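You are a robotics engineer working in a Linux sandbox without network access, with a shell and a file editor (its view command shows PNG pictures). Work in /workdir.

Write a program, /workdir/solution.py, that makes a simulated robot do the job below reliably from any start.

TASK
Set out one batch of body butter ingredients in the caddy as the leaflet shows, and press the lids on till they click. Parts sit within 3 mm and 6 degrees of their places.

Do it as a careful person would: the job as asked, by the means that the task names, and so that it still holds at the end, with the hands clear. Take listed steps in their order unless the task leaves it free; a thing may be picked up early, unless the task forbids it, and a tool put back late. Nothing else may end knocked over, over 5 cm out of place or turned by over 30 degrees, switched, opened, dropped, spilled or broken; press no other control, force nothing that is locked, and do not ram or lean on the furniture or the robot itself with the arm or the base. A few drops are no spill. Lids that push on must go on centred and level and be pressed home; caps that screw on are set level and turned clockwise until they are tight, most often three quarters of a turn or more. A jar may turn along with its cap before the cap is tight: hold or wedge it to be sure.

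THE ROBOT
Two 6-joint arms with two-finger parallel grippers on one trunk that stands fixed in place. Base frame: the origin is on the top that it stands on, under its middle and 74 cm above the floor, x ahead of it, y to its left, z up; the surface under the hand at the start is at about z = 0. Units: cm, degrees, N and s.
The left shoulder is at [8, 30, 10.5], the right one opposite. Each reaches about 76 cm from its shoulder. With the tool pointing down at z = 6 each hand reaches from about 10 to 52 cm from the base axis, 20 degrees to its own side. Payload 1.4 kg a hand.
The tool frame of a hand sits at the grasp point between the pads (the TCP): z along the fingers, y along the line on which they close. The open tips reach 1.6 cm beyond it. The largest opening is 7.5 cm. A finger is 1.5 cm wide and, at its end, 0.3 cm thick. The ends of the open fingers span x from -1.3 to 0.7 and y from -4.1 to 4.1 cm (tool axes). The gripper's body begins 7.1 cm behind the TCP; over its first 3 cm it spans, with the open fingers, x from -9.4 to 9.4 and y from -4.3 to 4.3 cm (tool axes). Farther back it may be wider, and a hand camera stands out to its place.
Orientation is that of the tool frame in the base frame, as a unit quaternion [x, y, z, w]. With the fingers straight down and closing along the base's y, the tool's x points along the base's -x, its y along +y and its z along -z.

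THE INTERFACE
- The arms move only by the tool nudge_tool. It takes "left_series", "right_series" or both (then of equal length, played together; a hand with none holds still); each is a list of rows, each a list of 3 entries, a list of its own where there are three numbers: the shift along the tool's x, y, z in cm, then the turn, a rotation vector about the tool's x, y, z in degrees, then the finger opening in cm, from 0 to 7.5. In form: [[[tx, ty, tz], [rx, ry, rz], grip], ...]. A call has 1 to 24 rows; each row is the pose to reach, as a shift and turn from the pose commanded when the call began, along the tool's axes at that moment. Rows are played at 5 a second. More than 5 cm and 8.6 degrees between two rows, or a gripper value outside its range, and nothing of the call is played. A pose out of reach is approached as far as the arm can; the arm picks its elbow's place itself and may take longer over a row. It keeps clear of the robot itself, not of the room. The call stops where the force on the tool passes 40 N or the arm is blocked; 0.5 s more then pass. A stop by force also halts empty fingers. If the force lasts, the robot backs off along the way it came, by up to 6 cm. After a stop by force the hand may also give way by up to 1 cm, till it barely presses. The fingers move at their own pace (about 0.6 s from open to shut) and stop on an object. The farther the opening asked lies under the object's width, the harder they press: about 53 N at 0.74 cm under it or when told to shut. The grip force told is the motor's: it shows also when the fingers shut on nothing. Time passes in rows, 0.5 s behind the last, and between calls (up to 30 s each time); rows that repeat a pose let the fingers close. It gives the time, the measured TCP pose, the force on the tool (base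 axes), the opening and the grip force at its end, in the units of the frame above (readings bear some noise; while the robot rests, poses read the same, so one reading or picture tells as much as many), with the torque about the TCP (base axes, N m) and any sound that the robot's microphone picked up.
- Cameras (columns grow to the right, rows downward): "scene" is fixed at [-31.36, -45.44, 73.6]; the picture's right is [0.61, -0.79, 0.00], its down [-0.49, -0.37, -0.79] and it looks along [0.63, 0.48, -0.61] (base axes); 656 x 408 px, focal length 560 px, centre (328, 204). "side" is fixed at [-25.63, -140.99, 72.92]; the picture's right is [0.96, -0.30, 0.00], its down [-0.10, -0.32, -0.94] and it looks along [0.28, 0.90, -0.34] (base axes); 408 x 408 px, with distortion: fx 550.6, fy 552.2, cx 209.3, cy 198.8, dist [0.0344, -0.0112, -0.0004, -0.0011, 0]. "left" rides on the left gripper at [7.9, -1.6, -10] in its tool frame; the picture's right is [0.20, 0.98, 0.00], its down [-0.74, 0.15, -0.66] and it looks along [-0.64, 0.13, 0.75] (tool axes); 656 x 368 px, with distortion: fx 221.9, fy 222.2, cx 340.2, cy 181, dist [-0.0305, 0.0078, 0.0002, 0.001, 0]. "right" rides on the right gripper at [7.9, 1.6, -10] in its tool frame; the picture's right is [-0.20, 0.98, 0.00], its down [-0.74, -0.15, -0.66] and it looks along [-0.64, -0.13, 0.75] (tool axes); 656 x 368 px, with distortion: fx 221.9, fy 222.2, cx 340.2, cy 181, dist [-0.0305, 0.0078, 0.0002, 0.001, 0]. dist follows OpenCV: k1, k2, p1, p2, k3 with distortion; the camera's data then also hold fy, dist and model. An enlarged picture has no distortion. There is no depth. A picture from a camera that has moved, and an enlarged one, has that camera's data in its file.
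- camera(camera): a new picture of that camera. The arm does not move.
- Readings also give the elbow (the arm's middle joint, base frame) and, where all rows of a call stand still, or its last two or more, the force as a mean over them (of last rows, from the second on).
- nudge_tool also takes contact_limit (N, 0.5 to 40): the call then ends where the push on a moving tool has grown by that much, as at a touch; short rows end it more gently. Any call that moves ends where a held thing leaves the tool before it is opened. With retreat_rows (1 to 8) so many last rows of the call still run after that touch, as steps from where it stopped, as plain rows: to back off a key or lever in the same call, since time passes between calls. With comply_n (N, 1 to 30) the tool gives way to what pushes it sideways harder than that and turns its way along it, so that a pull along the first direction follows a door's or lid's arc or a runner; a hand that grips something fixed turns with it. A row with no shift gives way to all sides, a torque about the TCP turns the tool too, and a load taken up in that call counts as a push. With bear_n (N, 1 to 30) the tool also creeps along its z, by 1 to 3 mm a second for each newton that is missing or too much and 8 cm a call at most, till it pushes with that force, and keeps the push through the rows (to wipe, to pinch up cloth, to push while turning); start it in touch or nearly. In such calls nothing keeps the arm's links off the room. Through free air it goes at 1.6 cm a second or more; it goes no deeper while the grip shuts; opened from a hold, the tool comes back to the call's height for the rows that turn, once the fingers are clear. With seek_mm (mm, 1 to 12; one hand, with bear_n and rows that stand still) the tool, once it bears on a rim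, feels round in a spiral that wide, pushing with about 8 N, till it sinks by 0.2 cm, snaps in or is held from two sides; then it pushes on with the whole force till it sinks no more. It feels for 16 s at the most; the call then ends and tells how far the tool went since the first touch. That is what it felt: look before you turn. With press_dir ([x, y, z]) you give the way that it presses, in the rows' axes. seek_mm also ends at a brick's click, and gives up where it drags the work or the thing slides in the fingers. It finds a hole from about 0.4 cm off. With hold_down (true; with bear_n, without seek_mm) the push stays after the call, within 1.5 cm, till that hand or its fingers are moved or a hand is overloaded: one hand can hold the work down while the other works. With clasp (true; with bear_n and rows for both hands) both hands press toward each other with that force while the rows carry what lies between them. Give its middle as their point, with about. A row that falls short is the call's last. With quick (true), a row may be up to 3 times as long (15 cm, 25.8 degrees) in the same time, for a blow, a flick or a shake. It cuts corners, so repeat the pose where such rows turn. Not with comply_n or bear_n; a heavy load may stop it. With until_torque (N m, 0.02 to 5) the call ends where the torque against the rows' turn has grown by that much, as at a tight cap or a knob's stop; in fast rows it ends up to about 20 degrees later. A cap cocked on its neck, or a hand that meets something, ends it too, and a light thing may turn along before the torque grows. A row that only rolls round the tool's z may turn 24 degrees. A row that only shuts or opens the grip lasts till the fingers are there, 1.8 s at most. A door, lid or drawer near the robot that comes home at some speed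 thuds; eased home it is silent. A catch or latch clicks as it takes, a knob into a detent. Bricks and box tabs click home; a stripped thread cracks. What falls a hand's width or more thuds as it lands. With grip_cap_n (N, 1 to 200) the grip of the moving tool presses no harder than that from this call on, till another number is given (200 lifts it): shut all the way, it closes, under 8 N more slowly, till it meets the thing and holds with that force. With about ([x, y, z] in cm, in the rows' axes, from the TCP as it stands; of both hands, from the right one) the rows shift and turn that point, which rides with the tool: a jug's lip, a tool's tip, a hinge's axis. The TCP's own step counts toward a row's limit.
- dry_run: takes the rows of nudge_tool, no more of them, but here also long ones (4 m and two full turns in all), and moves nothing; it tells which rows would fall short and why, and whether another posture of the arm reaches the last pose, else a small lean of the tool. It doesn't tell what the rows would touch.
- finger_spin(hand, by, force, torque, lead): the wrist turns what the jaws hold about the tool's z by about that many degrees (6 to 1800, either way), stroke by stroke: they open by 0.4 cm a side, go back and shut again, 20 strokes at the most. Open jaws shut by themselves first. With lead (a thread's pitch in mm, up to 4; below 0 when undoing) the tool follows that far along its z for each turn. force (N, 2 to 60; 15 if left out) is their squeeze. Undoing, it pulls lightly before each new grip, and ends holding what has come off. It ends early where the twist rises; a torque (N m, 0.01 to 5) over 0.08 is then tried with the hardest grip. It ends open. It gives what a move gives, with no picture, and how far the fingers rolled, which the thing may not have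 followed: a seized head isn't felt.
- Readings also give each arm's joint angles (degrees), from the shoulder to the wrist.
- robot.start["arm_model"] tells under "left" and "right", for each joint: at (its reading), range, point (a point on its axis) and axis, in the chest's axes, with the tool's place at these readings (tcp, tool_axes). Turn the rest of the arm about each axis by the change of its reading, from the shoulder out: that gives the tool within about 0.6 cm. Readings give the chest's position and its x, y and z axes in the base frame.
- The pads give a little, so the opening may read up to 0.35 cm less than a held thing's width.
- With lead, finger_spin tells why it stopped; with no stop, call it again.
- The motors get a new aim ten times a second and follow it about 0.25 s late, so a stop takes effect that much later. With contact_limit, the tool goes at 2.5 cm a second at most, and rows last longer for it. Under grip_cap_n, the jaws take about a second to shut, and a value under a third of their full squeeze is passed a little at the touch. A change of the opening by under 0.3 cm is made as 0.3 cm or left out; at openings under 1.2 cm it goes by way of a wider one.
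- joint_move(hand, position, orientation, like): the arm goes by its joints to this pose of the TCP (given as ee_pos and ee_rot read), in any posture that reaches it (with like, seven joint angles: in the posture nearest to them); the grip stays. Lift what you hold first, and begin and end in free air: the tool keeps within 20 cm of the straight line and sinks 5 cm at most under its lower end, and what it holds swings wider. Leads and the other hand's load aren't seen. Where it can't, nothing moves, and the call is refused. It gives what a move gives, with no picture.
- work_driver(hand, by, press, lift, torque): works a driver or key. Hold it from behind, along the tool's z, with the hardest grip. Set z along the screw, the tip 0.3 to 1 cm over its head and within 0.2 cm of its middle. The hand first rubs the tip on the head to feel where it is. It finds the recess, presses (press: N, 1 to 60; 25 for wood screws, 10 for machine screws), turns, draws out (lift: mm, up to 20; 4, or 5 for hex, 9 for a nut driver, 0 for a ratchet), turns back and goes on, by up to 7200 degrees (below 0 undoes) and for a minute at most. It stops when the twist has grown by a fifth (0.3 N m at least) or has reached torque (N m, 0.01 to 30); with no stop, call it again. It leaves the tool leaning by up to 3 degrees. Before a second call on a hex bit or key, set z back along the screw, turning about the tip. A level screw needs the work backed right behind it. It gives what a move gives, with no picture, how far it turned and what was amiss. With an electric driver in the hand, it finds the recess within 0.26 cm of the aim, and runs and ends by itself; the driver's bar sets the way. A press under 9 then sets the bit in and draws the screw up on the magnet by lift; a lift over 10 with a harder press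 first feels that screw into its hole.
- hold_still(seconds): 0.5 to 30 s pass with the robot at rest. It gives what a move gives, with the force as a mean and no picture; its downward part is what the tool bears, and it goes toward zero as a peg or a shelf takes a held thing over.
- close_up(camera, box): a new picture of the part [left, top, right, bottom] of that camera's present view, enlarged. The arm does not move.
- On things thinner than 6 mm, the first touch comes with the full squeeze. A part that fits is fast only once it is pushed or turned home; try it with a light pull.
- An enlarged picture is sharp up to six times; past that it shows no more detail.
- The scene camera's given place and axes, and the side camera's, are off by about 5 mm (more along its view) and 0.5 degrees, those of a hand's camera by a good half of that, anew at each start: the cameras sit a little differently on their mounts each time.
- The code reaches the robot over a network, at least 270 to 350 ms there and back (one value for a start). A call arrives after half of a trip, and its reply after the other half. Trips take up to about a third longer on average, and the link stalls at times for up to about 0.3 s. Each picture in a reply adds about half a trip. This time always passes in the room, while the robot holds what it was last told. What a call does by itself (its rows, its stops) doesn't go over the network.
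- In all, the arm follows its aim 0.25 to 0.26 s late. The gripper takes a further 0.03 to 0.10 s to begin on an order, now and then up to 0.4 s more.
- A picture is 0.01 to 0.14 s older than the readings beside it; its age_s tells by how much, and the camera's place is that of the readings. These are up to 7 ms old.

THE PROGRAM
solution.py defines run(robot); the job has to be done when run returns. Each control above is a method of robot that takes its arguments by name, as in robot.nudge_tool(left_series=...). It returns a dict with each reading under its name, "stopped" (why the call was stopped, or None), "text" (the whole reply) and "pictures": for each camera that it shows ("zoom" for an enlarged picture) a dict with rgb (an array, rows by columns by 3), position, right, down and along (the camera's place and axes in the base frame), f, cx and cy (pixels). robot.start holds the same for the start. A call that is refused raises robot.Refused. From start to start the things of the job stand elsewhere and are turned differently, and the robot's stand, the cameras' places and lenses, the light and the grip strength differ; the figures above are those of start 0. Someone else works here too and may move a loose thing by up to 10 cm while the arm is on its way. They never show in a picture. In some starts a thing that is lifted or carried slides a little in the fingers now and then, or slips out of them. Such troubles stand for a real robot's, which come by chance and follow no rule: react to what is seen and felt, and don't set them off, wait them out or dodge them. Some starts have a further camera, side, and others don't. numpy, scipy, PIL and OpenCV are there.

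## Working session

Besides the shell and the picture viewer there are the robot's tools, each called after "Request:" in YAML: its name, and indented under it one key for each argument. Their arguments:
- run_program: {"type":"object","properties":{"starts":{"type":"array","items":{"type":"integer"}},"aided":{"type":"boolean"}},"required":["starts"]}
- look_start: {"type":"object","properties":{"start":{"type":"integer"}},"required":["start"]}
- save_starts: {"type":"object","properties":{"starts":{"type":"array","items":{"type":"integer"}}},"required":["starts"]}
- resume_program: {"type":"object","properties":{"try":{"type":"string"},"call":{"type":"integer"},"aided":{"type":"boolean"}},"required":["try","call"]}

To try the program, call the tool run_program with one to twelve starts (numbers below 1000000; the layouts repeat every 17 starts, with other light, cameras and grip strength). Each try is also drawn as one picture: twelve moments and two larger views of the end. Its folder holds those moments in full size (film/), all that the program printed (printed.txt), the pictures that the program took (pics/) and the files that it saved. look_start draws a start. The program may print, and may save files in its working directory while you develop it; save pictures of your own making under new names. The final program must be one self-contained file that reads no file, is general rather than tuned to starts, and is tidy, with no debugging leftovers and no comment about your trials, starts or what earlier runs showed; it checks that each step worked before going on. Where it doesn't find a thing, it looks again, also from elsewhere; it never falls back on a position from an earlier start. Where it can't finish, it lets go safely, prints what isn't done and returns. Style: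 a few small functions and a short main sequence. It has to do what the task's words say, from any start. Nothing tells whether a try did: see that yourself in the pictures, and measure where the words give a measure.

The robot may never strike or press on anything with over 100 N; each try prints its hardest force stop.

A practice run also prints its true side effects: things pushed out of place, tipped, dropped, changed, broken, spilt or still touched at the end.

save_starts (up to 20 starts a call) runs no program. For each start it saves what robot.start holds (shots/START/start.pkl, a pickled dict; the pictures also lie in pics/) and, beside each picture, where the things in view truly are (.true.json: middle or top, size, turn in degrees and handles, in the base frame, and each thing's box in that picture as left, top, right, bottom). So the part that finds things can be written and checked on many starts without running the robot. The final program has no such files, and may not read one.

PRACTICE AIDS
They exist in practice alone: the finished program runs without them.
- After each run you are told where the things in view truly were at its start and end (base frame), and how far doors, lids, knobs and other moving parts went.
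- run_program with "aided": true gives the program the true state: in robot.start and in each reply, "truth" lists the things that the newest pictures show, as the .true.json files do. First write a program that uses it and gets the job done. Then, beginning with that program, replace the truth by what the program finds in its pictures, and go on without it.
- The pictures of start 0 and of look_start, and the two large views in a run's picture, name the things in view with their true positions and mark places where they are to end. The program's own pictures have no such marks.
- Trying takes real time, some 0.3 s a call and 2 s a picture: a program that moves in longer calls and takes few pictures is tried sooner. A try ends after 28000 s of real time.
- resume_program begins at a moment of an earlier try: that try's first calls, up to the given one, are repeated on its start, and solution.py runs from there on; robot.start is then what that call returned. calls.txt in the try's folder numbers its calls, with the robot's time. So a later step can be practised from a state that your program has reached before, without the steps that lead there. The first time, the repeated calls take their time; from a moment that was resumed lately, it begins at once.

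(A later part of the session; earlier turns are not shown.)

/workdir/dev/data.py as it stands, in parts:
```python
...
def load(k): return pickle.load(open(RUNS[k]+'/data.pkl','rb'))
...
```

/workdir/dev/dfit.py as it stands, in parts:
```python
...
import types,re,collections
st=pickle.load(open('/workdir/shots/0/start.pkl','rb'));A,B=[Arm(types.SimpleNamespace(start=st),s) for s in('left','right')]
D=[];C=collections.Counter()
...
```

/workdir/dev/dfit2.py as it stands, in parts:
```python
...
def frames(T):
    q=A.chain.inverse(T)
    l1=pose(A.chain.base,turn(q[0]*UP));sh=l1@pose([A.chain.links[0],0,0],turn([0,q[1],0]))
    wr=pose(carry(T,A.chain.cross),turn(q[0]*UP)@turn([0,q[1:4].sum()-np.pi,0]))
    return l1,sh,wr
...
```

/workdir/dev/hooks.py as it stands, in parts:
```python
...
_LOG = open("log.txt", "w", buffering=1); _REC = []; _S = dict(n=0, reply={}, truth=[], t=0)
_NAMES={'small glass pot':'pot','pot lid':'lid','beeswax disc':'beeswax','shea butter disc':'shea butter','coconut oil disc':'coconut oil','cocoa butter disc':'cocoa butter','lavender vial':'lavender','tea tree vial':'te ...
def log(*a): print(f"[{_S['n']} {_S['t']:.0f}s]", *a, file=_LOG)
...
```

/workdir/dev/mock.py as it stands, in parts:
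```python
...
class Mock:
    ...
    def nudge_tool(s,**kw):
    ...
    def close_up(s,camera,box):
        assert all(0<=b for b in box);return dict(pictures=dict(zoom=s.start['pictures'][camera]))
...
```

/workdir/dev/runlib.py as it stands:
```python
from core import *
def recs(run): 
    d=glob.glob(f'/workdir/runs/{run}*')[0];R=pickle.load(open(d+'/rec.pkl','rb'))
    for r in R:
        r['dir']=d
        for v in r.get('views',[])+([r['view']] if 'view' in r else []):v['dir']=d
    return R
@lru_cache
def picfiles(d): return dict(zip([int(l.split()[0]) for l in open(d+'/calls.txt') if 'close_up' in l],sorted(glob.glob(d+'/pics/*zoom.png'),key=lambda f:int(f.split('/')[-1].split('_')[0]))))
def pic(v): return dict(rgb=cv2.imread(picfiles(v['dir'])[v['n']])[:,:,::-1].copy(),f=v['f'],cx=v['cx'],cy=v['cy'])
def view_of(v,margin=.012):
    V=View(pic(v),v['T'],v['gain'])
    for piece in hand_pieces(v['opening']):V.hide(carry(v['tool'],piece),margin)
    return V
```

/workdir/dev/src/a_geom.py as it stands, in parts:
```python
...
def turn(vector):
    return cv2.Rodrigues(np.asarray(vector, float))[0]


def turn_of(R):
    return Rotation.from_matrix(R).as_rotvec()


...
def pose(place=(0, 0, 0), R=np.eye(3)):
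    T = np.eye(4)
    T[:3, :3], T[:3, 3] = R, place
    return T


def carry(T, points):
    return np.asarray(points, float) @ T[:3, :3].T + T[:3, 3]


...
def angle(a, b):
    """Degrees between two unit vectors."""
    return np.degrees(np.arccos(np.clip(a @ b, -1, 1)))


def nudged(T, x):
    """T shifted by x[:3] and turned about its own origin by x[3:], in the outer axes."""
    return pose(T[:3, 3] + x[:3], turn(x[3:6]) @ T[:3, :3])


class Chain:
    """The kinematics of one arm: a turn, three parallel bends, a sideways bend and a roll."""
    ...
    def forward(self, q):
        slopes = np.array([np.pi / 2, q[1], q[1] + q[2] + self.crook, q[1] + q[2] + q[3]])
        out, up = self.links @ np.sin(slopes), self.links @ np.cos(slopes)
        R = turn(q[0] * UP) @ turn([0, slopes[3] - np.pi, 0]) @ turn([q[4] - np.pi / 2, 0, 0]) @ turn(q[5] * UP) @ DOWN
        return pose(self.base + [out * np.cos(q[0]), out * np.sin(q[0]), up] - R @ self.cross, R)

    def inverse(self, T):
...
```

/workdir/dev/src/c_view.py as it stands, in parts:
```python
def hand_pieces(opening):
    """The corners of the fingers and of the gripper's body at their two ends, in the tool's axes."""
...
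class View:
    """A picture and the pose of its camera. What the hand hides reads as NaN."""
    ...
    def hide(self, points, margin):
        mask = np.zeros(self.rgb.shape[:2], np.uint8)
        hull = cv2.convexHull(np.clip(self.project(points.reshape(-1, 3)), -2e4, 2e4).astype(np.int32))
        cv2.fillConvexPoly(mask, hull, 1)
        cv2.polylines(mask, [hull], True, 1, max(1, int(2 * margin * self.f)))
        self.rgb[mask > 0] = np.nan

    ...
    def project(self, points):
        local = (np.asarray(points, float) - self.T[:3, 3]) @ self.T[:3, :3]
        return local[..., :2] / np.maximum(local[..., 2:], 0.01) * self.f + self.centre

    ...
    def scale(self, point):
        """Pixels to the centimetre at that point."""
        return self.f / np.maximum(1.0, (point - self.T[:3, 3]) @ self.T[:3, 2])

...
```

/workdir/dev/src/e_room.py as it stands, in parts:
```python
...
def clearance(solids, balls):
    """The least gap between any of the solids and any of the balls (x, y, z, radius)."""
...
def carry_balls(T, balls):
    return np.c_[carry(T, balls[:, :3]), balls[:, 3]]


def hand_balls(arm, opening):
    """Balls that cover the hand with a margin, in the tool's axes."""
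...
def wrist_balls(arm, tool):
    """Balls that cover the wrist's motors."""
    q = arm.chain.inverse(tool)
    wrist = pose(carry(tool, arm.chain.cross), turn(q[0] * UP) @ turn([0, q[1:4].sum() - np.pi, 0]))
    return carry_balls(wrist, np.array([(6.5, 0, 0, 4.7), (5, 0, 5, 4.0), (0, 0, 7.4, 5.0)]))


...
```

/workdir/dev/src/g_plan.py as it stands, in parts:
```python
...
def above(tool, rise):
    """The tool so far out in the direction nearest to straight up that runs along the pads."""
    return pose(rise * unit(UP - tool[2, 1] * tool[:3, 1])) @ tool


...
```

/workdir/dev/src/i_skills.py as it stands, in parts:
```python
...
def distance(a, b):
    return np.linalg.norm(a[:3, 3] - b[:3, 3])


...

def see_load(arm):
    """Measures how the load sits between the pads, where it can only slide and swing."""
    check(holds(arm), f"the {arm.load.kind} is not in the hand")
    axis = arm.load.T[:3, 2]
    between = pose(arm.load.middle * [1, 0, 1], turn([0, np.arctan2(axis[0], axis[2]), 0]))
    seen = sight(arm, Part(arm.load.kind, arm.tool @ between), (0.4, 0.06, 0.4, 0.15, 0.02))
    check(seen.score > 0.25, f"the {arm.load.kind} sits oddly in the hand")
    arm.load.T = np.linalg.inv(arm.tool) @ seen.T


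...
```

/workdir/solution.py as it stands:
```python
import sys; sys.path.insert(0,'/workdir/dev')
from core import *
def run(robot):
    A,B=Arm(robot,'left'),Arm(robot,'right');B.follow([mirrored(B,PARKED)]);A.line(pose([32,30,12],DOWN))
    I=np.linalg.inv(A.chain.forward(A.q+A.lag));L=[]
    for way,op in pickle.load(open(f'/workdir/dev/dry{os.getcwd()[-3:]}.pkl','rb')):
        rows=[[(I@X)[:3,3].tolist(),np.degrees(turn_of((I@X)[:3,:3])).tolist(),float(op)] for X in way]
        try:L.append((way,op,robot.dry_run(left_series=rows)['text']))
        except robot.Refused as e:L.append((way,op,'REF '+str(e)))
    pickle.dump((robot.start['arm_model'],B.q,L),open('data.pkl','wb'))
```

```bash
cd /workdir/dev; cat > dfit7.py <<'E'
from dfit2 import *
own=[d for d in own if clearance(np.array(TRUNK),np.vstack([carry_balls(d[0],hand_balls(A,d[1])),wrist_balls(A,d[0])]))>2]
N=len(own);F=[frames(d[0]) for d in own];Ts=np.array([d[0] for d in own]);ops=np.array([d[1] for d in own])
BS=np.array([pose([-6,-30,0])@T for T in Ts]);SH=np.array([np.linalg.inv(f[1])@T for f,T in zip(F,Ts)])
def tr(M,B): return B[...,:3]@M[:,:3,:3].transpose(0,2,1)+M[:,None,:3,3]
def box(P,c,h,r):
    e=np.abs(P-c)-h;return np.linalg.norm(np.maximum(e,0),axis=-1)+np.minimum(e.max(-1),0)-r
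def hand(x):
    # rows of balls mirrored in y, each may follow the opening
    out=[]
    for (a,b,c,r),k in zip(x[:24].reshape(6,4),(1,1,1,1,0,0)):
        for s in(-1,1):out.append(np.c_[np.full(N,a),s*(b+k*ops/2),np.full(N,c),np.full(N,r)])
    for v in x[24:36].reshape(3,4):out.append(np.tile(v,(N,1)))
    return np.stack(out,1)
def gaps(x):
    B=hand(x);r=B[...,3];y=x[36:]
    P=tr(SH,B);Q=tr(BS,B)
    g=[box(P,[y[0],0,14],[y[1],y[2],12],y[3]),box(P,[y[4],0,y[5]],[0,y[6],0],y[7]),box(Q,[y[8],0,y[9]],y[10:13],y[13])]
    return np.array([(a-r).min(1) for a in g]),np.array([(a-r).argmin(1) for a in g])
x0=np.array([0,.3,.8,1, 0,1,-3,1.2, -3,.8,-2,1.2, -7,1.5,-5,1.3, -.8,4,-7,2, -8,4,-7,2,  8,-1.8,-10.5,2.3, 5,-1.2,-11,2, 2,-.5,-10.5,2,
   0,1,1,2.3, 0,0,1.7,4.6, 0,3,1,7,1,3.])
for fs in (.7,.25):
    r=least_squares(lambda x:np.r_[gaps(x)[0].min(0),(x-x0)*.3],x0 if fs==.7 else r.x,loss='cauchy',f_scale=fs,max_nfev=40)
    print(r.x[:36].reshape(-1,4),r.x[36:],np.percentile(r.fun[:N],[1,5,10,25,50,75,90,95,99]))
g,b=gaps(r.x);k=g.argmin(0);bb=b[k,np.arange(N)]
import collections;G=collections.defaultdict(list)
for i in range(N):G[int(k[i]),int(bb[i]//2 if bb[i]<12 else bb[i]-6)].append(g[k[i],i])
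for kk in sorted(G):print(kk,len(G[kk]),np.percentile(G[kk],[0,10,25,50,75,90,100]))
E
time timeout 280 python dfit7.py
```

```text
[[  0.49   1.09   0.85   0.96]
 [  0.06   1.36  -2.52   1.39]
 [ -2.64   2.83  -0.73   0.4 ]
 [ -6.24   2.06  -4.46   1.6 ]
 [ -1.09   4.42  -6.49   2.91]
 [ -7.23   5.22  -6.25   2.33]
 [  8.16  -1.92 -11.1    2.04]
 [  5.04  -0.8  -11.87   2.07]
 [  2.    -0.5  -10.5    2.  ]] [ 0.33  1.33  1.4   1.62 -2.48  1.99 -2.52  8.02  0.12  4.66  0.87  7.73 -1.16  3.27] [-0.81 -0.49 -0.4  -0.21  0.    0.21  0.41  0.57  0.99]
[[  0.34   1.02   0.8    0.63]
 [  0.03   1.36  -2.52   1.08]
 [ -2.99   3.38  -0.76  -0.21]
 [ -6.73   1.7   -4.81   1.51]
 [ -1.01   4.38  -6.97   2.68]
 [ -6.85   4.39  -6.95   2.92]
 [  7.75  -1.83 -11.08   1.96]
 [  4.92  -0.89 -11.98   2.05]
 [  2.    -0.5  -10.5    2.  ]] [ 0.61  1.61  0.99  1.51 -1.76  2.19 -2.31  7.64  0.11  4.56  0.95  7.63 -0.84  3.51] [-0.87 -0.53 -0.38 -0.19  0.01  0.19  0.41  0.61  1.04]
(0, 6) 88 [-0.49 -0.23 -0.11  0.01  0.15  0.35  0.69]
(1, 0) 1 [0.17 0.17 0.17 0.17 0.17 0.17 0.17]
(1, 1) 16 [-0.77 -0.42 -0.26  0.04  0.29  0.43  0.68]
(1, 2) 1 [-0.1 -0.1 -0.1 -0.1 -0.1 -0.1 -0.1]
(1, 4) 219 [-0.85 -0.33 -0.17  0.01  0.14  0.28  1.2 ]
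(1, 5) 36 [-0.6  -0.39 -0.16 -0.    0.3   0.43  0.84]
(1, 6) 356 [-0.67 -0.37 -0.21  0.01  0.19  0.36  1.1 ]
(1, 7) 12 [-0.6  -0.48 -0.32 -0.03  0.14  0.21  0.34]
(2, 0) 150 [-1.2  -0.49 -0.19  0.01  0.33  0.74  1.28]
(2, 1) 80 [-0.87 -0.53 -0.2  -0.    0.24  0.56  1.36]
(2, 2) 26 [-1.24 -0.88 -0.3  -0.01  0.11  0.24  0.36]
(2, 3) 6 [-0.95 -0.53 -0.09  0.02  0.1   0.32  0.51]
(2, 4) 25 [-0.56 -0.3  -0.1   0.05  0.24  0.49  0.6 ]
(2, 5) 41 [-2.07 -0.84 -0.2  -0.03  0.17  0.51  0.97]
real	0m15.477s
user	0m13.963s
sys	0m1.507s
```

```bash
cd /workdir/dev; cat > dfit8.py <<'E'
from dfit2 import *
al=[d for d in D if d[2]!='free'];N=len(al);F=[frames(d[0]) for d in al];Ts=np.array([d[0] for d in al]);ops=np.array([d[1] for d in al])
inv=np.linalg.inv
qB=B.chain.inverse(parked);shB=pose(B.chain.base,turn(qB[0]*UP))@pose([B.chain.links[0],0,0],turn([0,qB[1],0]))
FR=dict(base=np.array([pose([6,30,0])]*N),sh=np.array([f[1] for f in F]),baseB=np.array([pose([6,-30,0])]*N),shB=np.array([shB]*N),o=np.array([pose()]*N),pole=np.array([pose([0,0,8],turn([0,-.33,0]))]*N))
FR={k:inv(v) for k,v in FR.items()};WR=np.array([f[2] for f in F])
def tr(M,B): return B[...,:3]@M[:,:3,:3].transpose(0,2,1)+M[:,None,:3,3]
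def box(P,c,h,r):
    e=np.abs(P-c)-np.abs(h);return np.linalg.norm(np.maximum(e,0),axis=-1)+np.minimum(e.max(-1),0)-r
def hand(x):
    out=[]
    for (a,b,c,r),k in zip(x[:20].reshape(5,4),(1,1,1,0,0)):
        for s in(-1,1):out.append(np.c_[np.full(N,a),s*(b+k*ops/2),np.full(N,c),np.full(N,r)])
    for v in x[20:32].reshape(3,4):out.append(np.tile(v,(N,1)))
    H=np.stack(out,1);W=np.tile(x[32:44].reshape(3,4),(N,1,1))
    return np.concatenate([tr(Ts,H),tr(WR,W)],1),np.concatenate([H[...,3],W[...,3]],1)
def gaps(x):
    P,r=hand(x);y=x[44:];L={k:tr(v,P) for k,v in FR.items()};g=[]
    for s in ('','B'):g+=[box(L['sh'+s],[y[0],0,14],[y[1],y[2],12],y[3]),box(L['sh'+s],[y[4],0,y[5]],[0,0,0],y[6]),box(L['base'+s],[0,0,y[7]],[y[19],y[8],0],y[9])]
    for a in g[:3]:a[:,13:]=99
    g+=[box(L['o'],[0,0,0],[0,0,y[10]],y[11]),box(L['o'],[y[17],0,0],[0,0,y[12]],y[13]),box(L['pole'],[y[14],0,30],[0,0,30],y[15])]
    return np.array([(a-r).min(1) for a in g]),np.array([(a-r).argmin(1) for a in g])
x0=np.array([0.3,1,.8,.7, 0,1.4,-2.5,1.1, -6.7,1.7,-4.8,1.5, -1,4.4,-7,2.7, -6.9,4.4,-7,2.9,  7.8,-1.8,-11.1,2., 4.9,-.9,-12,2, -4.4,0,-14,3.8,
   6.5,0,0,4.7, 5,0,5,4., 0,0,7.4,5.,
   .6,1.6,1,1.5, 0,0,5, 4.5,7.6,3.7, 1,5.3,9,4,0,2.8,0,0,0,.5])
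if __name__=='__main__':
  for fs in (.7,.3):
    r=least_squares(lambda x:np.r_[gaps(x)[0].min(0),(x-x0)*.4],x0 if fs==.7 else r.x,loss='cauchy',f_scale=fs,max_nfev=30)
  print(r.x[:44].reshape(-1,4),r.x[44:],np.percentile(r.fun[:N],[1,5,10,25,50,75,90,95,99]));np.save('x8.npy',r.x)
  g,b=gaps(r.x);k=g.argmin(0);bb=b[k,np.arange(N)]
  import collections;G=collections.defaultdict(list)
  for i in range(N):G[int(k[i]),int(bb[i]//2 if bb[i]<10 else bb[i]-5)].append(g[k[i],i])
  for kk in sorted(G):
    if len(G[kk])>5:print(kk,len(G[kk]),np.percentile(G[kk],[0,10,50,90,100]))
E
time timeout 400 python dfit8.py
```

```text
[[  0.07   1.28   1.06   0.99]
 [  0.29   1.38  -2.64   1.19]
 [ -3.85   2.17  -1.93   0.71]
 [ -0.55   5.03  -6.04   2.26]
 [ -7.22   4.23  -7.03   3.17]
 [  8.79  -2.04 -11.16   1.84]
 [  5.26  -0.69 -11.56   1.6 ]
 [ -6.45   0.29 -13.12   3.89]
 [  6.6   -0.12   0.45   3.83]
 [  4.93  -0.24   4.8    3.92]
 [  0.     0.     7.4    5.  ]] [ 0.61  0.64  1.41  2.1  -0.64  0.6   5.15  4.42  8.    2.63  3.23  4.72  8.4   3.06  0.09  1.91 -0.   -0.3   0.    1.26] [-0.9  -0.62 -0.48 -0.23  0.    0.23  0.51  0.66  1.24]
(0, 5) 319 [-0.95 -0.56  0.01  0.54  1.18]
(1, 1) 15 [-0.64 -0.55 -0.09  0.24  0.6 ]
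(1, 3) 212 [-0.75 -0.42  0.01  0.33  1.06]
(1, 4) 32 [-0.66 -0.53  0.03  0.47  0.8 ]
(1, 5) 150 [-0.83 -0.42 -0.    0.37  1.08]
(1, 6) 13 [-0.32 -0.29  0.01  0.23  0.24]
(2, 0) 150 [-1.35 -0.58  0.    0.71  1.43]
(2, 1) 70 [-0.69 -0.4  -0.03  0.74  1.45]
(2, 2) 20 [-0.84 -0.48  0.03  0.81  1.09]
(2, 3) 43 [-0.75 -0.43  0.01  0.36  0.58]
(2, 4) 41 [-2.19 -0.55 -0.01  0.37  0.91]
(2, 5) 8 [-0.62 -0.55 -0.19  0.31  0.38]
(3, 4) 21 [-0.65 -0.62 -0.07  0.69  2.88]
(3, 8) 62 [-0.6  -0.34  0.03  1.38  3.97]
(4, 4) 20 [-1.09 -0.33 -0.04  0.55  0.72]
(5, 0) 21 [-1.4  -0.67  0.21  0.74  1.17]
(5, 1) 14 [-0.16 -0.09  0.28  0.86  1.24]
(5, 2) 24 [-0.71 -0.47 -0.01  0.45  0.59]
(5, 3) 8 [-0.19 -0.16  0.25  0.54  0.68]
(5, 4) 8 [-0.63 -0.52 -0.11  0.29  0.43]
(6, 0) 18 [-0.78 -0.58 -0.07  0.68  1.12]
(6, 3) 18 [-0.56 -0.44 -0.01  0.27  0.69]
(6, 4) 29 [-0.69 -0.54 -0.04  0.43  0.6 ]
(6, 5) 41 [-1.19 -0.8  -0.05  0.51  0.7 ]
(7, 3) 18 [-0.6  -0.32 -0.06  0.38  0.61]
(7, 4) 28 [-0.83 -0.46  0.04  0.54  1.01]
(7, 5) 55 [-0.61 -0.33  0.02  0.23  0.52]
(7, 7) 6 [-0.3  -0.2   0.05  0.26  0.27]
(8, 4) 19 [-0.38 -0.3   0.09  0.66  0.78]
(8, 5) 76 [-0.56 -0.29 -0.    0.37  2.42]
(8, 8) 10 [-0.46 -0.36 -0.02  0.23  0.31]
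real	1m6.188s
user	1m0.747s
sys	0m5.347s
```

```bash
cd /workdir/dev; cat > pl.py <<'E'
from runlib import *
runs=['015_start136']+['016_start%d'%n for n in (137,138,139,140,142,146,150,151)]
for run in runs:
    R=[r for r in recs(run) if r['what']=='play' and not r['stopped']]
    for side in ('left','right'):
        P=[r for r in R if r['side']==side];E=[]
        for r in P:
            J=np.vstack([r['q0'],r['joints']]);lag=r['lag0']
            for a,b in zip(J,J[1:]):lag=np.clip(lag+STICK*(b-a),-PLAY,PLAY)
            E.append((np.degrees(J[-1]+lag-r['q']),np.degrees(J[-1]-J[max(0,len(J)-4)]),np.degrees(J[-1]-J[0])))
        E=np.array(E)
        if len(E)<20:continue
        o=[]
        for j in range(6):
            up=E[:,1,j]>.3;dn=E[:,1,j]<-.3
            f=lambda m:'%5.2f~%.2f'%(np.median(E[m,0,j]),np.subtract(*np.percentile(E[m,0,j],[84,16]))/2) if m.sum()>2 else '    -     '
            o.append(f(up)+' '+f(dn))
        print(run[-3:],side[0],' | '.join(o))
E
python pl.py
```

```text
137 l  0.36~0.30 -0.32~0.40 |  0.32~0.30 -0.44~0.43 |  0.53~0.38 -0.55~0.42 |  0.40~0.32 -0.37~0.35 |  0.36~0.29 -0.34~0.25 |  0.26~0.32 -0.33~0.27
137 r  0.16~0.23 -0.29~0.35 |  0.49~0.39 -0.53~0.33 |  0.51~0.43 -0.50~0.59 |  0.22~0.43 -0.28~0.38 |  0.23~0.26 -0.32~0.28 |  0.28~0.30 -0.21~0.29
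138 l  0.20~0.71 -0.17~0.31 |  0.46~0.36 -0.49~0.44 |  0.50~0.39 -0.47~0.53 |  0.22~0.40 -0.31~0.52 |  0.43~0.28 -0.27~0.23 |  0.43~0.34 -0.13~0.30
138 r  0.23~0.35 -0.43~0.59 |  0.45~0.35 -0.43~0.41 |  0.41~0.48 -0.34~0.64 |  0.37~0.61 -0.41~0.28 |  0.27~0.14 -0.36~0.17 |  0.29~0.41 -0.31~0.49
139 l  0.33~0.23 -0.04~0.40 |  0.46~0.35 -0.42~0.29 |  0.54~0.33 -0.64~0.52 |  0.42~0.42 -0.51~0.42 |  0.34~0.25 -0.38~0.30 |  0.29~0.34 -0.34~0.28
139 r  0.16~0.31 -0.14~0.35 |  0.35~0.24 -0.31~0.38 |  0.56~0.31 -0.54~0.37 |  0.35~0.31 -0.38~0.29 |  0.31~0.23 -0.29~0.19 |  0.24~0.20 -0.16~0.29
140 l  0.14~0.38 -0.10~0.31 |  0.44~0.33 -0.53~0.35 |  0.57~0.35 -0.56~0.47 |  0.34~0.46 -0.32~0.42 |  0.36~0.30 -0.33~0.36 |  0.23~0.39 -0.30~0.38
140 r -0.01~0.39 -0.25~0.33 |  0.37~0.45 -0.44~0.22 |  0.47~0.36 -0.70~0.47 |  0.26~0.42 -0.28~0.23 |  0.24~0.27 -0.16~0.35 |  0.34~0.34 -0.37~0.40
142 l  0.19~0.21 -0.13~0.32 |  0.42~0.46 -0.61~0.39 |  0.44~0.33 -0.54~0.49 |  0.27~0.36 -0.30~0.24 |  0.30~0.21 -0.38~0.26 |  0.20~0.26 -0.42~0.37
142 r  0.18~0.20 -0.22~0.28 |  0.40~0.32 -0.40~0.39 |  0.53~0.33 -0.48~0.48 |  0.34~0.46 -0.42~0.36 |  0.33~0.17 -0.28~0.25 |  0.21~0.26 -0.19~0.28
146 l  0.57~0.25 -0.02~0.22 |  0.29~0.39 -0.42~0.21 |  0.38~0.25 -0.49~0.17 |  0.26~0.16 -0.31~0.19 |  0.26~0.12 -0.22~0.26 |  0.26~0.29 -0.36~0.24
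146 r  0.19~0.34 -0.42~0.35 |  0.24~0.34 -0.31~0.35 |  0.38~0.26 -0.33~0.34 |  0.30~0.34 -0.23~0.22 |  0.36~0.23 -0.25~0.25 |  0.26~0.38 -0.31~0.26
150 l  0.18~0.33 -0.15~0.29 |  0.40~0.37 -0.27~0.35 |  0.47~0.27 -0.55~0.37 |  0.28~0.35 -0.35~0.27 |  0.28~0.21 -0.27~0.19 |  0.19~0.35 -0.29~0.32
150 r  0.16~0.31 -0.37~0.45 |  0.40~0.32 -0.45~0.39 |  0.44~0.44 -0.54~0.42 |  0.48~0.37 -0.39~0.37 |  0.32~0.17 -0.19~0.34 |  0.42~0.33 -0.26~0.37
151 l  0.16~0.24 -0.17~0.31 |  0.40~0.38 -0.54~0.27 |  0.53~0.32 -0.38~0.31 |  0.32~0.28 -0.33~0.36 |  0.24~0.16 -0.27~0.17 |  0.30~0.29 -0.22~0.30
151 r  0.16~0.16 -0.27~0.18 |  0.47~0.26 -0.43~0.22 |  0.48~0.19 -0.47~0.36 |  0.31~0.29 -0.30~0.25 |  0.24~0.13 -0.20~0.14 |  0.33~0.23 -0.22~0.16
```

```bash
cd /workdir/dev; cat > lid.py <<'E'
from runlib import *
for run in sys.argv[1:]:
    R=recs(run);last=None;cad=None
    for i,r in enumerate(R):
        if r['what']=='see_load':last=r
        if r['what']=='caddy':cad=r
        if r['what']=='play' and r['who'][-3]=='insert' and r['o'] and last['kind']=='lid':
            T=last['view']['truth'];p=last['T'][:3,3]
            near=lambda n:min((t for t in T if t['name']==n),key=lambda t:np.linalg.norm(np.array(t['centre'])-p))
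            l,po,c=near('pot lid'),near('small glass pot'),near('ingredient caddy')
            ch=Chain(pickle.load(open('/workdir/shots/0/start.pkl','rb')),r['side'])
            a,b,e=(ch.forward(q)[:3,3] for q in (r['q0'],r['q'],r['joints'][-1]))
            tool=last['view']['tool']
            print(run[-3:],r['n'],r['side'][0],'lean %.0f'%angle(-tool[:3,2],UP),'true off',np.subtract(l['centre'],po['centre']),'tilt',l.get('tilt'),'lid err',p-l['centre'],'cad err',cad['T'][:2,3]-c['centre'][:2],'plan',e-a,'went',b-a,'x',tool[:2,0],'F',r['force'])
E
python lid.py 016_start137 016_start140 016_start142 016_start150 | cut -c1-250; grep -h "heard" /workdir/runs/016*/log.txt | cut -c1-170
```

```text
137 416 r lean 20 true off [0.2 0.1 3.6] tilt 1 lid err [0.04 0.21 0.08] cad err [0.1  0.24] plan [-0.12 -0.02 -2.14] went [ 0.04  0.08 -1.56] x [-0.6  -0.72] F [1.5, 0.2, 5.1]
137 443 r lean 10 true off [-0.1  0.   3.3] tilt 1 lid err [ 0.15 -0.01  0.03] cad err [0.14 0.07] plan [ 0.05 -0.   -1.91] went [ 0.13 -0.05 -1.6 ] x [-0.63 -0.76] F [0.0, 0.1, 4.6]
137 485 r lean 40 true off [0.1 0.  3.1] tilt 1 lid err [0.02 0.33 0.27] cad err [0.1  0.41] plan [-0.1   0.08 -1.72] went [ 0.29  0.58 -0.66] x [-0.38 -0.66] F [0.5, 0.0, 2.7]
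137 494 r lean 41 true off [0.  0.  3.3] tilt 1 lid err [0.05 0.35 0.22] cad err [0.14 0.34] plan [ 0.05 -0.02 -1.84] went [ 0.14 -0.01 -0.9 ] x [-0.37 -0.66] F [-0.8, 0.0, 3.8]
137 503 r lean 41 true off [-0.1  0.1  3.1] tilt 2 lid err [0.23 0.11 0.29] cad err [0.25 0.26] plan [ 0.09  0.03 -1.71] went [ 0.11  0.01 -0.9 ] x [-0.38 -0.65] F [-0.6, -1.4, 3.8]
137 512 r lean 46 true off [0.  0.1 3.1] tilt 2 lid err [0.17 0.31 0.3 ] cad err [0.13 0.36] plan [ 0.02  0.03 -1.69] went [ 0.32  0.43 -0.67] x [-0.35 -0.61] F [-0.3, -0.5, 3.1]
140 351 l lean 20 true off [0. 0. 3.] tilt 1 lid err [ 0.12 -0.01  0.03] cad err [ 0.1  -0.08] plan [-0.05 -0.01 -1.56] went [-0.11 -0.   -0.65] x [-0.81  0.48] F [1.3, 0.5, 1.0]
140 355 l lean 20 true off [0.2 0.1 3.4] tilt 3 lid err [ 0.03 -0.12  0.05] cad err [ 0.11 -0.14] plan [-0.09 -0.05 -2.03] went [ 0.14 -0.14 -0.96] x [-0.81  0.48] F [-0.2, -0.4, 5.4]
140 364 l lean 21 true off [ 0.2 -0.1  3.2] tilt 1 lid err [0.09 0.05 0.06] cad err [ 0.12 -0.07] plan [-0.09  0.06 -1.8 ] went [-0.27  0.07 -0.87] x [-0.81  0.47] F [0.4, 0.4, 0.6]
140 373 l lean 23 true off [0.1 0.  3. ] tilt 1 lid err [ 0.01 -0.06  0.08] cad err [ 0.12 -0.15] plan [ 0.06 -0.03 -1.62] went [-0.02 -0.02 -1.23] x [-0.79  0.47] F [-1.3, 0.5, 4.8]
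140 399 l lean 20 true off [ 0.1 -0.1  3.5] tilt 1 lid err [ 0.2  -0.06  0.01] cad err [ 0.25 -0.07] plan [ 0.01  0.09 -2.09] went [ 0.15  0.15 -1.49] x [-0.94 -0.  ] F [0.1, -0.9, 6.9]
140 430 l lean 41 true off [0.  0.  3.4] tilt 1 lid err [ 0.26 -0.05 -0.03] cad err [ 0.3  -0.08] plan [-0.03 -0.03 -1.89] went [ 0.24 -0.09 -1.24] x [-0.75 -0.01] F [-1.9, -0.2, 3.8]
142 295 r lean 20 true off [0.  0.1 3.2] tilt 1 lid err [-0.19  0.28 -0.05] cad err [-0.21  0.27] plan [-0.02 -0.09 -1.69] went [ 0.03  0.06 -1.04] x [-0.61 -0.72] F [1.4, 0.3, 4.8]
142 325 r lean 31 true off [0.  0.  3.2] tilt 1 lid err [-0.1   0.22  0.16] cad err [-0.12  0.34] plan [ 0.01  0.05 -1.72] went [-0.02 -0.02 -1.36] x [-0.44 -0.74] F [0.2, -0.5, -0.3]
150 293 l lean 19 true off [0.  0.  3.2] tilt 1 lid err [ 0.13  0.03 -0.13] cad err [0.14 0.01] plan [-0.01  0.01 -1.74] went [ 0.02 -0.04 -1.43] x [-0.89  0.32] F [0.4, -0.1, 4.2]
150 322 r lean 19 true off [-0.1  0.   3.2] tilt 2 lid err [-0.15  0.18 -0.12] cad err [-0.1   0.22] plan [ 0.04  0.02 -1.66] went [ 0.09  0.1  -1.38] x [-0.62 -0.72] F [0.7, 0.7, 1.7]
150 356 r lean 30 true off [0.  0.  3.2] tilt 1 lid err [-0.15  0.13 -0.01] cad err [-0.06  0.22] plan [ 0.07  0.03 -1.67] went [ 0.15  0.16 -0.9 ] x [-0.44 -0.74] F [1.4, 0.4, 4.4]
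150 384 r lean 35 true off [0.  0.1 3.2] tilt 1 lid err [-0.04  0.18  0.  ] cad err [0.01 0.23] plan [ 0.05 -0.01 -1.68] went [ 0.05 -0.12 -1.38] x [-0.42 -0.71] F [0.2, -0.1, 1.8]
[425 703s]   ! nudge_tool {'bear_n': 30, 'press_dir': [0.35398156183719426, -0.004851021075141469, 0.9352398202994936]} stopped:  ['heard: snap'] [-5.7, -5.9, 23.5] [38.8
[451 745s]   ! nudge_tool {'bear_n': 30, 'press_dir': [0.1845014099499374, -0.0037960998808916585, 0.9828249179544541]} stopped:  ['heard: snap'] [-3.4, -1.9, 24.1] [39.1
[46 105s]   ! nudge_tool {} stopped: stopped in row 5 (right hand): the held thing left the tool; the commanded pose is now the measured one ['heard: thud'] [-0.4, 0.9, -
[381 654s]   ! nudge_tool {'bear_n': 30, 'press_dir': [0.3928331283420338, 0.006407244536159842, 0.9195874512489092]} stopped:  ['heard: snap'] [-9.5, 2.9, 26.5] [39.13, 
[408 696s]   ! nudge_tool {'contact_limit': 8} stopped: stopped in row 6 (left hand): touch ['heard: snap'] [-0.7, -0.2, -1.1] [38.57, 36.87, 7.73] 0.0
[437 741s]   ! nudge_tool {'contact_limit': 8} stopped:  ['heard: snap'] [-2.6, -0.2, 3.7] [39.01, 29.39, 6.86] 0.0
[303 479s]   ! nudge_tool {'bear_n': 30, 'press_dir': [0.3506547934245654, -0.007934515739102019, 0.9364711737733101]} stopped:  ['heard: snap'] [-4.8, -6.8, 22.9] [38.76
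[303 493s]   ! nudge_tool {'bear_n': 30, 'press_dir': [0.33130769653833164, 0.010628949183430268, 0.9434628957482751]} stopped:  ['heard: snap'] [-8.0, 2.9, 25.4] [39.04,
[331 540s]   ! nudge_tool {'bear_n': 30, 'press_dir': [0.3711745284074477, 0.0030591374339526546, 0.9285580817265385]} stopped:  ['heard: snap'] [-6.2, -5.7, 25.0] [38.67
[394 626s]   ! nudge_tool {'bear_n': 30, 'press_dir': [0.5768079903881684, 0.0006172535987384407, 0.8168795267494205]} stopped:  ['heard: snap'] [0.3, 0.9, 9.4] [41.34, 1
```

```bash
cd /workdir/runs; grep -h -E "sits_right (bees|shea|coco)" 01[56]*/log.txt | cut -c1-150; grep -A28 "PLAN beeswax" 016_start150/log.txt | tail -16 | cut -c1-170; grep -B3 -A1 "left the tool" 01[56]*/log.txt | cut -c1-260
```

```text
[150 261s]    sight/sits_right beeswax 0.71 [39.34 27.05  3.32] moved [0.07 0.01 0.07] 1deg err [ 0.04 -0.15 -0.08] tilt 1/0
[176 296s]    sight/sits_right shea butter 0.75 [39.48 19.05  3.35] moved [0.18 0.03 0.05] 1deg err [ 0.08  0.05 -0.05] tilt 0/0
[218 352s]    sight/sits_right shea butter 0.55 [39.21 19.04  4.94] moved [-0.09  0.04  0.13] 3deg err [0.01 0.04 0.04] tilt 4/0
[246 392s]    sight/sits_right coconut oil 0.75 [39.35 10.62  3.36] moved [ 0.07 -0.06  0.04] 1deg err [ 0.05 -0.08 -0.04] tilt 1/0
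[280 443s]    sight/sits_right coconut oil 0.63 [39.08 10.8   5.05] moved [-0.18  0.04  0.16] 4deg err [-0.02  0.    0.15] tilt 4/0
[177 276s]    sight/sits_right beeswax 0.76 [39.46  7.1   3.37] moved [0.   0.04 0.06] 1deg err [ 0.16  0.   -0.03] tilt 1/0
[209 318s]    sight/sits_right shea butter 0.77 [39.15 -1.02  3.53] moved [0.03 0.28 0.09] 1deg err [ 0.05 -0.22  0.13] tilt 1/0
[336 566s]    sight/sits_right shea butter 0.43 [39.   -1.12  5.17] moved [-0.21  0.1   0.15] 3deg err [-0.   -0.22  0.27] tilt 2/0
[358 599s]    sight/sits_right coconut oil 0.71 [39.29 -9.33  3.63] moved [-0.14  0.2   0.12] 1deg err [ 0.19 -0.23  0.23] tilt 1/0
[398 661s]    sight/sits_right coconut oil 0.56 [39.09 -9.19  5.01] moved [-0.3  -0.06  0.18] 3deg err [ 0.09 -0.09  0.11] tilt 3/0
[141 240s]    sight/sits_right beeswax 0.74 [33.96 -6.96  3.67] moved [-0.02  0.15 -0.  ] 1deg err [ 0.36 -0.16  0.27] tilt 1/0
[225 442s]    sight/sits_right beeswax 0.70 [39.34 37.25  3.37] moved [-0.16  0.14  0.05] 1deg err [ 0.24 -0.05 -0.03] tilt 1/0
[247 474s]    sight/sits_right shea butter 0.72 [39.1  29.02  3.45] moved [-0.21 -0.01  0.08] 1deg err [0.1  0.02 0.05] tilt 0/0
[278 513s]    sight/sits_right shea butter 0.51 [39.15 29.11  4.93] moved [-0.21  0.03  0.06] 1deg err [0.15 0.01 0.03] tilt 1/0
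[305 550s]    sight/sits_right coconut oil 0.70 [39.42 20.6   3.48] moved [ 0.05 -0.07  0.11] 1deg err [0.12 0.   0.08] tilt 1/0
[327 585s]    sight/sits_right coconut oil 0.63 [39.1  20.64  5.12] moved [-0.22 -0.05  0.2 ] 4deg err [ 0.   -0.06  0.22] tilt 4/0
[157 257s]    sight/sits_right beeswax 0.72 [39.25  7.24  3.4 ] moved [-0.1   0.13  0.05] 1deg err [ 0.05 -0.06 -0.  ] tilt 1/0
[187 298s]    sight/sits_right shea butter 0.73 [39.33 -0.85  3.45] moved [0.03 0.33 0.05] 1deg err [ 0.03 -0.05  0.05] tilt 1/0
[209 329s]    sight/sits_right shea butter 0.54 [39.12 -0.89  4.96] moved [-0.17  0.07  0.07] 0deg err [0.02 0.01 0.06] tilt 1/0
[243 383s]    sight/sits_right coconut oil 0.73 [39.06 -8.88  3.39] moved [-0.16  0.07  0.07] 1deg err [-0.04  0.22 -0.01] tilt 1/0
[271 426s]    sight/sits_right coconut oil 0.47 [39.1  -9.13  5.13] moved [-0.21  0.4   0.23] 2deg err [-0.   -0.13  0.23] tilt 1/0
[158 273s]    sight/sits_right beeswax 0.30 [38.69 17.4   3.57] moved [-0.5   0.24  0.36] 12deg err [-0.31  0.2  -0.73] tilt 12/43
[182 309s]    sight/sits_right shea butter 0.72 [39.5   9.04  3.39] moved [0.15 0.07 0.02] 0deg err [ 0.1   0.04 -0.01] tilt 1/0
[205 343s]    sight/sits_right shea butter 0.55 [39.37  9.24  4.85] moved [-0.08  0.12 -0.  ] 1deg err [ 0.17  0.04 -0.05] tilt 1/0
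[237 392s]    sight/sits_right coconut oil 0.66 [39.36  0.67  3.5 ] moved [0.05 0.19 0.04] 1deg err [ 0.06 -0.23  0.1 ] tilt 1/0
[265 435s]    sight/sits_right coconut oil 0.89 [39.41  0.79  5.28] moved [-0.05  0.    0.07] 1deg err [ 0.21 -0.11  0.38] tilt 1/0
[136 248s]    sight/sits_right beeswax 0.73 [39.5  17.27  3.41] moved [0.12 0.04 0.07] 1deg err [ 0.2  -0.03  0.01] tilt 1/0
[158 280s]    sight/sits_right shea butter 0.72 [39.28  8.82  3.49] moved [-0.1  -0.06  0.08] 1deg err [ 0.28 -0.18  0.09] tilt 1/0
[185 323s]    sight/sits_right shea butter 0.56 [39.32  9.02  5.09] moved [-0.09  0.08  0.21] 2deg err [ 0.22 -0.08  0.19] tilt 2/0
[208 358s]    sight/sits_right coconut oil 0.72 [39.62  0.56  3.47] moved [ 0.09 -0.02  0.1 ] 1deg err [ 0.32 -0.24  0.07] tilt 1/0
[150 264s]    sight/see_load cocoa butter 0.53 [39.36 17.01  7.56] moved [0.   0.07 0.01] 0deg err [  2.76 -11.99   5.76] tilt 1/0
[152 267s]    caddy share 1.00 seen 0.92 [35.62  8.91  3.47] yaw -90.4 tilt 0.8
[153 267s]    sight/see_load cocoa butter 0.54 [39.23 17.15  7.3 ] moved [ 0.05  0.08 -0.02] 1deg err [  2.63 -11.85   5.5 ] tilt 0/0
[153 267s]   align done [38.67 17.28  8.58] open 3.55 
[154 270s]   insert done [38.52 17.14  7.83] open 3.55 
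[156 273s]   let_go done [38.62 17.14 11.53] open 4.54 
[157 273s]    caddy share 1.00 seen 0.78 [35.65  9.03  3.45] yaw -90.2 tilt 0.8
[158 273s]    sight/sits_right beeswax 0.30 [38.69 17.4   3.57] moved [-0.5   0.24  0.36] 12deg err [-0.31  0.2  -0.73] tilt 12/43
[159 273s]    sight/sits_right pot 0.59 [39.12 17.24  4.05] moved [-0.07  0.08  0.08] 0deg err [ 0.02  0.04 -0.05] tilt 1/0
[159 273s] PLAN shea butter [30.51 38.68  1.78] left lean 20 cost 0.9 -> [ 0.    3.6  -0.15]
[161 277s]    sight/pick shea butter 0.83 [30.5  38.75  1.66] moved [-0.01  0.06 -0.12] 1deg err [-0.    0.15 -0.14] tilt 0/0
[163 283s]   lower done [30.38 38.8   5.73] open 5.14 0.23614528589639736
[164 283s]    sight/pick shea butter 0.83 [30.57 38.71  1.72] moved [ 0.07 -0.03 -0.04] 0deg err [ 0.07  0.11 -0.08] tilt 1/0
[165 286s]   lower done [30.27 38.57  2.94] open 5.14 0.28250199572358153
[170 293s]    sight/see_load beeswax 0.58 [30.53 38.9   5.86] moved [ 0.06  0.09 -0.03] 1deg err [-8.47 21.7   1.56] tilt 1/43
[170 293s]   pick done [30.1  38.66  7.4 ] open 3.49 
016_start137/log.txt-[260 430s]   lower done [41.18 20.11  5.79] open 5.3 0.07879596664166032
016_start137/log.txt-[261 430s]    sight/pick shea butter 0.84 [41.41 20.08  1.66] moved [-0.03 -0.04 -0.1 ] 0deg err [ 0.01 -0.12 -0.14] tilt 0/0
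016_start137/log.txt-[262 433s]   lower done [41.05 20.17  2.94] open 5.3 0.23168212281669817
016_start137/log.txt:[266 440s]   ! nudge_tool {} stopped: stopped in row 4 (left hand): the held thing left the tool; the commanded pose is now the measured one [] [-0.9, 0.3, -0.5] [41.34, 20.12, 7.32] 2.2
016_start137/log.txt-[266 440s] TROUBLE the shea butter did not come along
--
016_start138/log.txt-[42 99s]   lower done [ 42.2  -20.26   4.92] open 6.19 0.17998855018953505
016_start138/log.txt-[45 103s]    sight/see_load pot 0.49 [ 42.61 -20.08   6.64] moved [ 0.06 -0.   -0.03] 0deg err [-0.09  0.32  0.04] tilt 1/1
016_start138/log.txt-[45 103s]   pick done [ 42.25 -20.1    8.61] open 4.46 
016_start138/log.txt:[46 105s]   ! nudge_tool {} stopped: stopped in row 5 (right hand): the held thing left the tool; the commanded pose is now the measured one ['heard: thud'] [-0.4, 0.9, -0.4] [40.41, -15.25, 15.84] 2.92
016_start138/log.txt-[46 105s] TROUBLE the arm was stopped on its way
--
016_start139/log.txt-[263 505s]   lower done [ 26.98 -22.08   5.7 ] open 5.12 0.12941992569846084
016_start139/log.txt-[264 505s]    sight/pick beeswax 0.78 [ 27.37 -22.03   1.7 ] moved [ 0.08 -0.04 -0.06] 0deg err [ -6.23 -15.23  -1.7 ] tilt 0/0
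016_start139/log.txt-[265 508s]   lower done [ 26.99 -22.03   3.1 ] open 5.12 0.11945391830242856
016_start139/log.txt:[267 514s]   ! nudge_tool {} stopped: stopped in row 3 (right hand): the held thing left the tool; the commanded pose is now the measured one [] [0.1, 1.0, -0.4] [27.12, -21.89, 7.02] 0.0
016_start139/log.txt-[267 514s] TROUBLE the shea butter did not come along
```

```bash
cd /workdir/dev; cp -r src old/src_016; cat > src/b_arm.py <<'E'
PLAY = np.radians([0.21, 0.45, 0.48, 0.32, 0.3, 0.3])  # how far a joint trails its command
STICK = np.array([1.5, 12, 12, 6, 6, 6])  # lead taken up for each unit of motion after a reversal
OPEN = 7.5


class Arm:
    """Moves one arm. Poses are true ones: the readings, corrected by the arm's calibration."""

    def __init__(self, robot, side):
        self.robot, self.side = robot, side
        self.chain = Chain(robot.start, side)
        self.offsets, self.shift, self.gain = np.zeros(6), np.zeros(3), np.ones(3)
        self.lag, self.grip, self.load, self.clicks = np.zeros(6), OPEN, None, 0
        self.read(robot.start)
        self.lens = lens = robot.start["pictures"][side]
        axes = Rotation.from_matrix(np.array([lens["right"], lens["down"], lens["along"]]).T).as_matrix()
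        self.camera = np.linalg.inv(self.reading) @ pose(lens["position"], axes)

    def read(self, reply):
        R = Rotation.from_quat(reply[self.side + "_ee_rot"]).as_matrix()
        self.reading = pose(reply[self.side + "_ee_pos"], R)
        self.q = self.chain.inverse(self.reading)
        self.opening = reply[self.side + "_opening"]
        self.clicks += bool(re.search("heard:.*(snap|click)", reply.get("text", "")))

    def forward(self, q):
        return pose(self.shift) @ self.chain.forward(q + self.offsets)

    def inverse(self, T):
        return self.chain.inverse(pose(-self.shift) @ T) - self.offsets

    @property
    def tool(self):
        return self.forward(self.q)

    def nudge(self, steps, **options):
        """One call through these poses in the tool's axes; False if it was stopped."""
        rows = [[step[:3, 3].tolist(), np.degrees(turn_of(step[:3, :3])).tolist(), float(self.grip)] for step in steps]
        reply = self.robot.nudge_tool(**{self.side + "_series": rows}, **options)
        self.read(reply)
        return not reply["stopped"]

    def play(self, joints, **options):
        """One call through these joint readings, each joint led by its play; False if it did not get there."""
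        origin = np.linalg.inv(self.chain.forward(self.q + self.lag))
        steps, lag, last = [], self.lag, self.q
        for q in joints:
            lag, last = np.clip(lag + STICK * (q - last), -PLAY, PLAY), q
            steps.append(origin @ self.chain.forward(q + lag))
        went_on = self.nudge(steps, **options)
        self.lag = np.clip(lag + (last - self.q) * (np.abs(lag) < PLAY), -PLAY, PLAY) * went_on
        return went_on and np.abs(last - self.q).max() < 0.06

    def follow(self, corners, pace=3.5, **options):
        """Goes through these joint readings at so many cm a row."""
        way = np.vstack([np.linspace(a, b, 12) for a, b in zip([self.q, *corners], corners)])
        poses = [self.chain.forward(q) for q in way]
        rows = np.cumsum([0] + [max(distance(a, b) / pace, twist(a, b) / 0.11) + 1e-6 for a, b in zip(poses, poses[1:])])
        at = np.linspace(0, rows[-1], int(rows[-1]) + 2)[1:]
        joints = np.array([np.interp(at, rows, column) for column in way.T]).T
        return all(self.play([*part, part[-1]], **options) for part in np.array_split(joints, len(joints) // 23 + 1))

    def line(self, tool, pace=2.0, **options):
        """Goes straight to the tool pose."""
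        now = self.tool
        change = np.r_[tool[:3, 3] - now[:3, 3], turn_of(tool[:3, :3] @ now[:3, :3].T)]
        return self.follow([self.inverse(nudged(now, share * change)) for share in (0.25, 0.5, 0.75, 1)], pace, **options)

    def settle(self, tool, within):
        """Comes that near the tool pose with the joints' play taken up, so that it can go straight down from there."""
        q = self.inverse(tool)
        back = np.copysign(0.011, q - self.inverse(above(tool, -1)))
        for _ in range(4):
            self.follow([q + back, q], 0.5)
            if distance(self.tool, tool) < within:
                break

    def fingers(self, opening, **options):
        self.grip = opening
        self.nudge([pose()] * 2, **options)

    def bear(self, force):
        """Pushes along the fingers with that force for a few seconds, and draws back."""
        self.nudge([pose()] * 16, bear_n=force)
        self.nudge([pose(-back * UP) for back in (1, 2, 3, 4, 5, 5)])

    def snap(self, box=(0, 0, 656, 368)):
        return self.robot.close_up(camera=self.side, box=[int(b) for b in box])["pictures"]["zoom"], self.q, self.opening

    def view(self, picture, q, opening):
        view = View(picture, self.forward(q) @ self.camera, self.gain)
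        for piece in hand_pieces(opening):
            view.hide(carry(self.forward(q), piece))
        return view

    def look(self, point=None, radius=4.0):
        """The whole view, or an enlarged one of that much around a point."""
        if point is None:
            return self.view(*self.snap())
        whole = View(self.lens, self.tool @ self.camera)
        half = np.clip(radius * whole.scale(point) * np.array([1.3, 1]), [40, 31], [239, 184])
        middle = np.clip(whole.project(point), half, [656, 368] - half)
        return self.view(*self.snap(np.r_[middle - half, middle + half]))
E
python - <<'E'
import pickle,glob
print(open('/workdir/runs/016_start137/calls.txt').read()[:900])
E
grep -n "close_up" -r /workdir/dev/mock.py | head; cat /workdir/dev/mock.py
```

```text
1 1.5 s nudge_tool
2 1.8 s close_up
3 4.2 s nudge_tool
4 4.5 s close_up
5 7.0 s nudge_tool
6 7.3 s close_up
7 9.9 s nudge_tool
8 10.2 s close_up
9 12.6 s nudge_tool
10 12.9 s close_up
11 16.4 s nudge_tool
12 16.7 s close_up
13 20.7 s nudge_tool
14 24.5 s nudge_tool
15 24.8 s close_up
16 28.8 s nudge_tool
17 29.1 s close_up
18 33.9 s nudge_tool
19 39.0 s nudge_tool
20 39.3 s close_up
21 41.6 s nudge_tool
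22 42.0 s close_up
23 44.5 s nudge_tool
24 44.8 s close_up
25 47.4 s nudge_tool
26 47.7 s close_up
27 50.1 s nudge_tool
28 50.4 s close_up
29 53.9 s nudge_tool
30 54.2 s close_up
31 58.2 s nudge_tool
32 62.0 s nudge_tool
33 62.3 s close_up
34 66.3 s nudge_tool
35 66.6 s close_up
36 71.4 s nudge_tool
37 87.3 s nudge_tool
38 87.6 s close_up
39 89.1 s nudge_tool
40 92.2 s nudge_tool
41 92.5 s close_up
42 94.9 s nudge_tool
43 96.1 s nudge_tool
44 98.5 s nudge_tool
45 99.9 s nudge_tool
46 100.
23:    def close_up(s,camera,box):
from vis import *
class Mock:
    class Refused(Exception):pass
    def __init__(s,n):
        s.start=pickle.load(open(f'/workdir/shots/{n%17}/start.pkl','rb'));s.r={k:v for k,v in s.start.items()};s.n=0;s.t=0
        s.T={k:pose(s.r[k+'_ee_pos'],Rot.from_quat(s.r[k+'_ee_rot']).as_matrix()) for k in('left','right')}
        s.K={k:Kin(s.start,k) for k in s.T};s.q={k:s.K[k].q0 for k in s.T}
    def nudge_tool(s,**kw):
        for k in s.T:
            rows=kw.get(k+'_series')
            if not rows:continue
            assert len(rows)<=24;s.t+=len(rows)*.2+1
            pp=np.zeros(6)
            for r in rows:
                v=np.r_[r[0],r[1]];assert np.linalg.norm((v-pp)[:3])<=5 and np.linalg.norm((v-pp)[3:])<=8.6,(v,pp);pp=v
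                T=s.T[k]@pose(v[:3],rv(np.radians(v[3:])));s.q[k],ok=s.K[k].ik(T,s.q[k]);assert ok,np.degrees(s.q[k])
            s.T[k]=T;s.r[k+'_ee_pos']=T[:3,3].tolist();s.r[k+'_ee_rot']=Rot.from_matrix(T[:3,:3]).as_quat().tolist()
            s.r[k+'_joint angles']=np.insert(np.degrees(s.q[k]),2,0).tolist();s.r[k+'_opening']=rows[-1][2]
        return dict(s.r)
    def dry_run(s,**kw):return dict(text='short')
    def hold_still(s,**kw):return dict(s.r)
    def camera(s,camera):return dict(pictures=s.start["pictures"])
    def close_up(s,camera,box):
        assert all(0<=b for b in box);return dict(pictures=dict(zoom=s.start['pictures'][camera]))
if __name__=='__main__':
    import runpy,sys
    os.chdir('/tmp')
    for n in sys.argv[1:]:
        m=Mock(int(n));runpy.run_path('/workdir/solution.py')['run'](m);print('ok',m.t)
```

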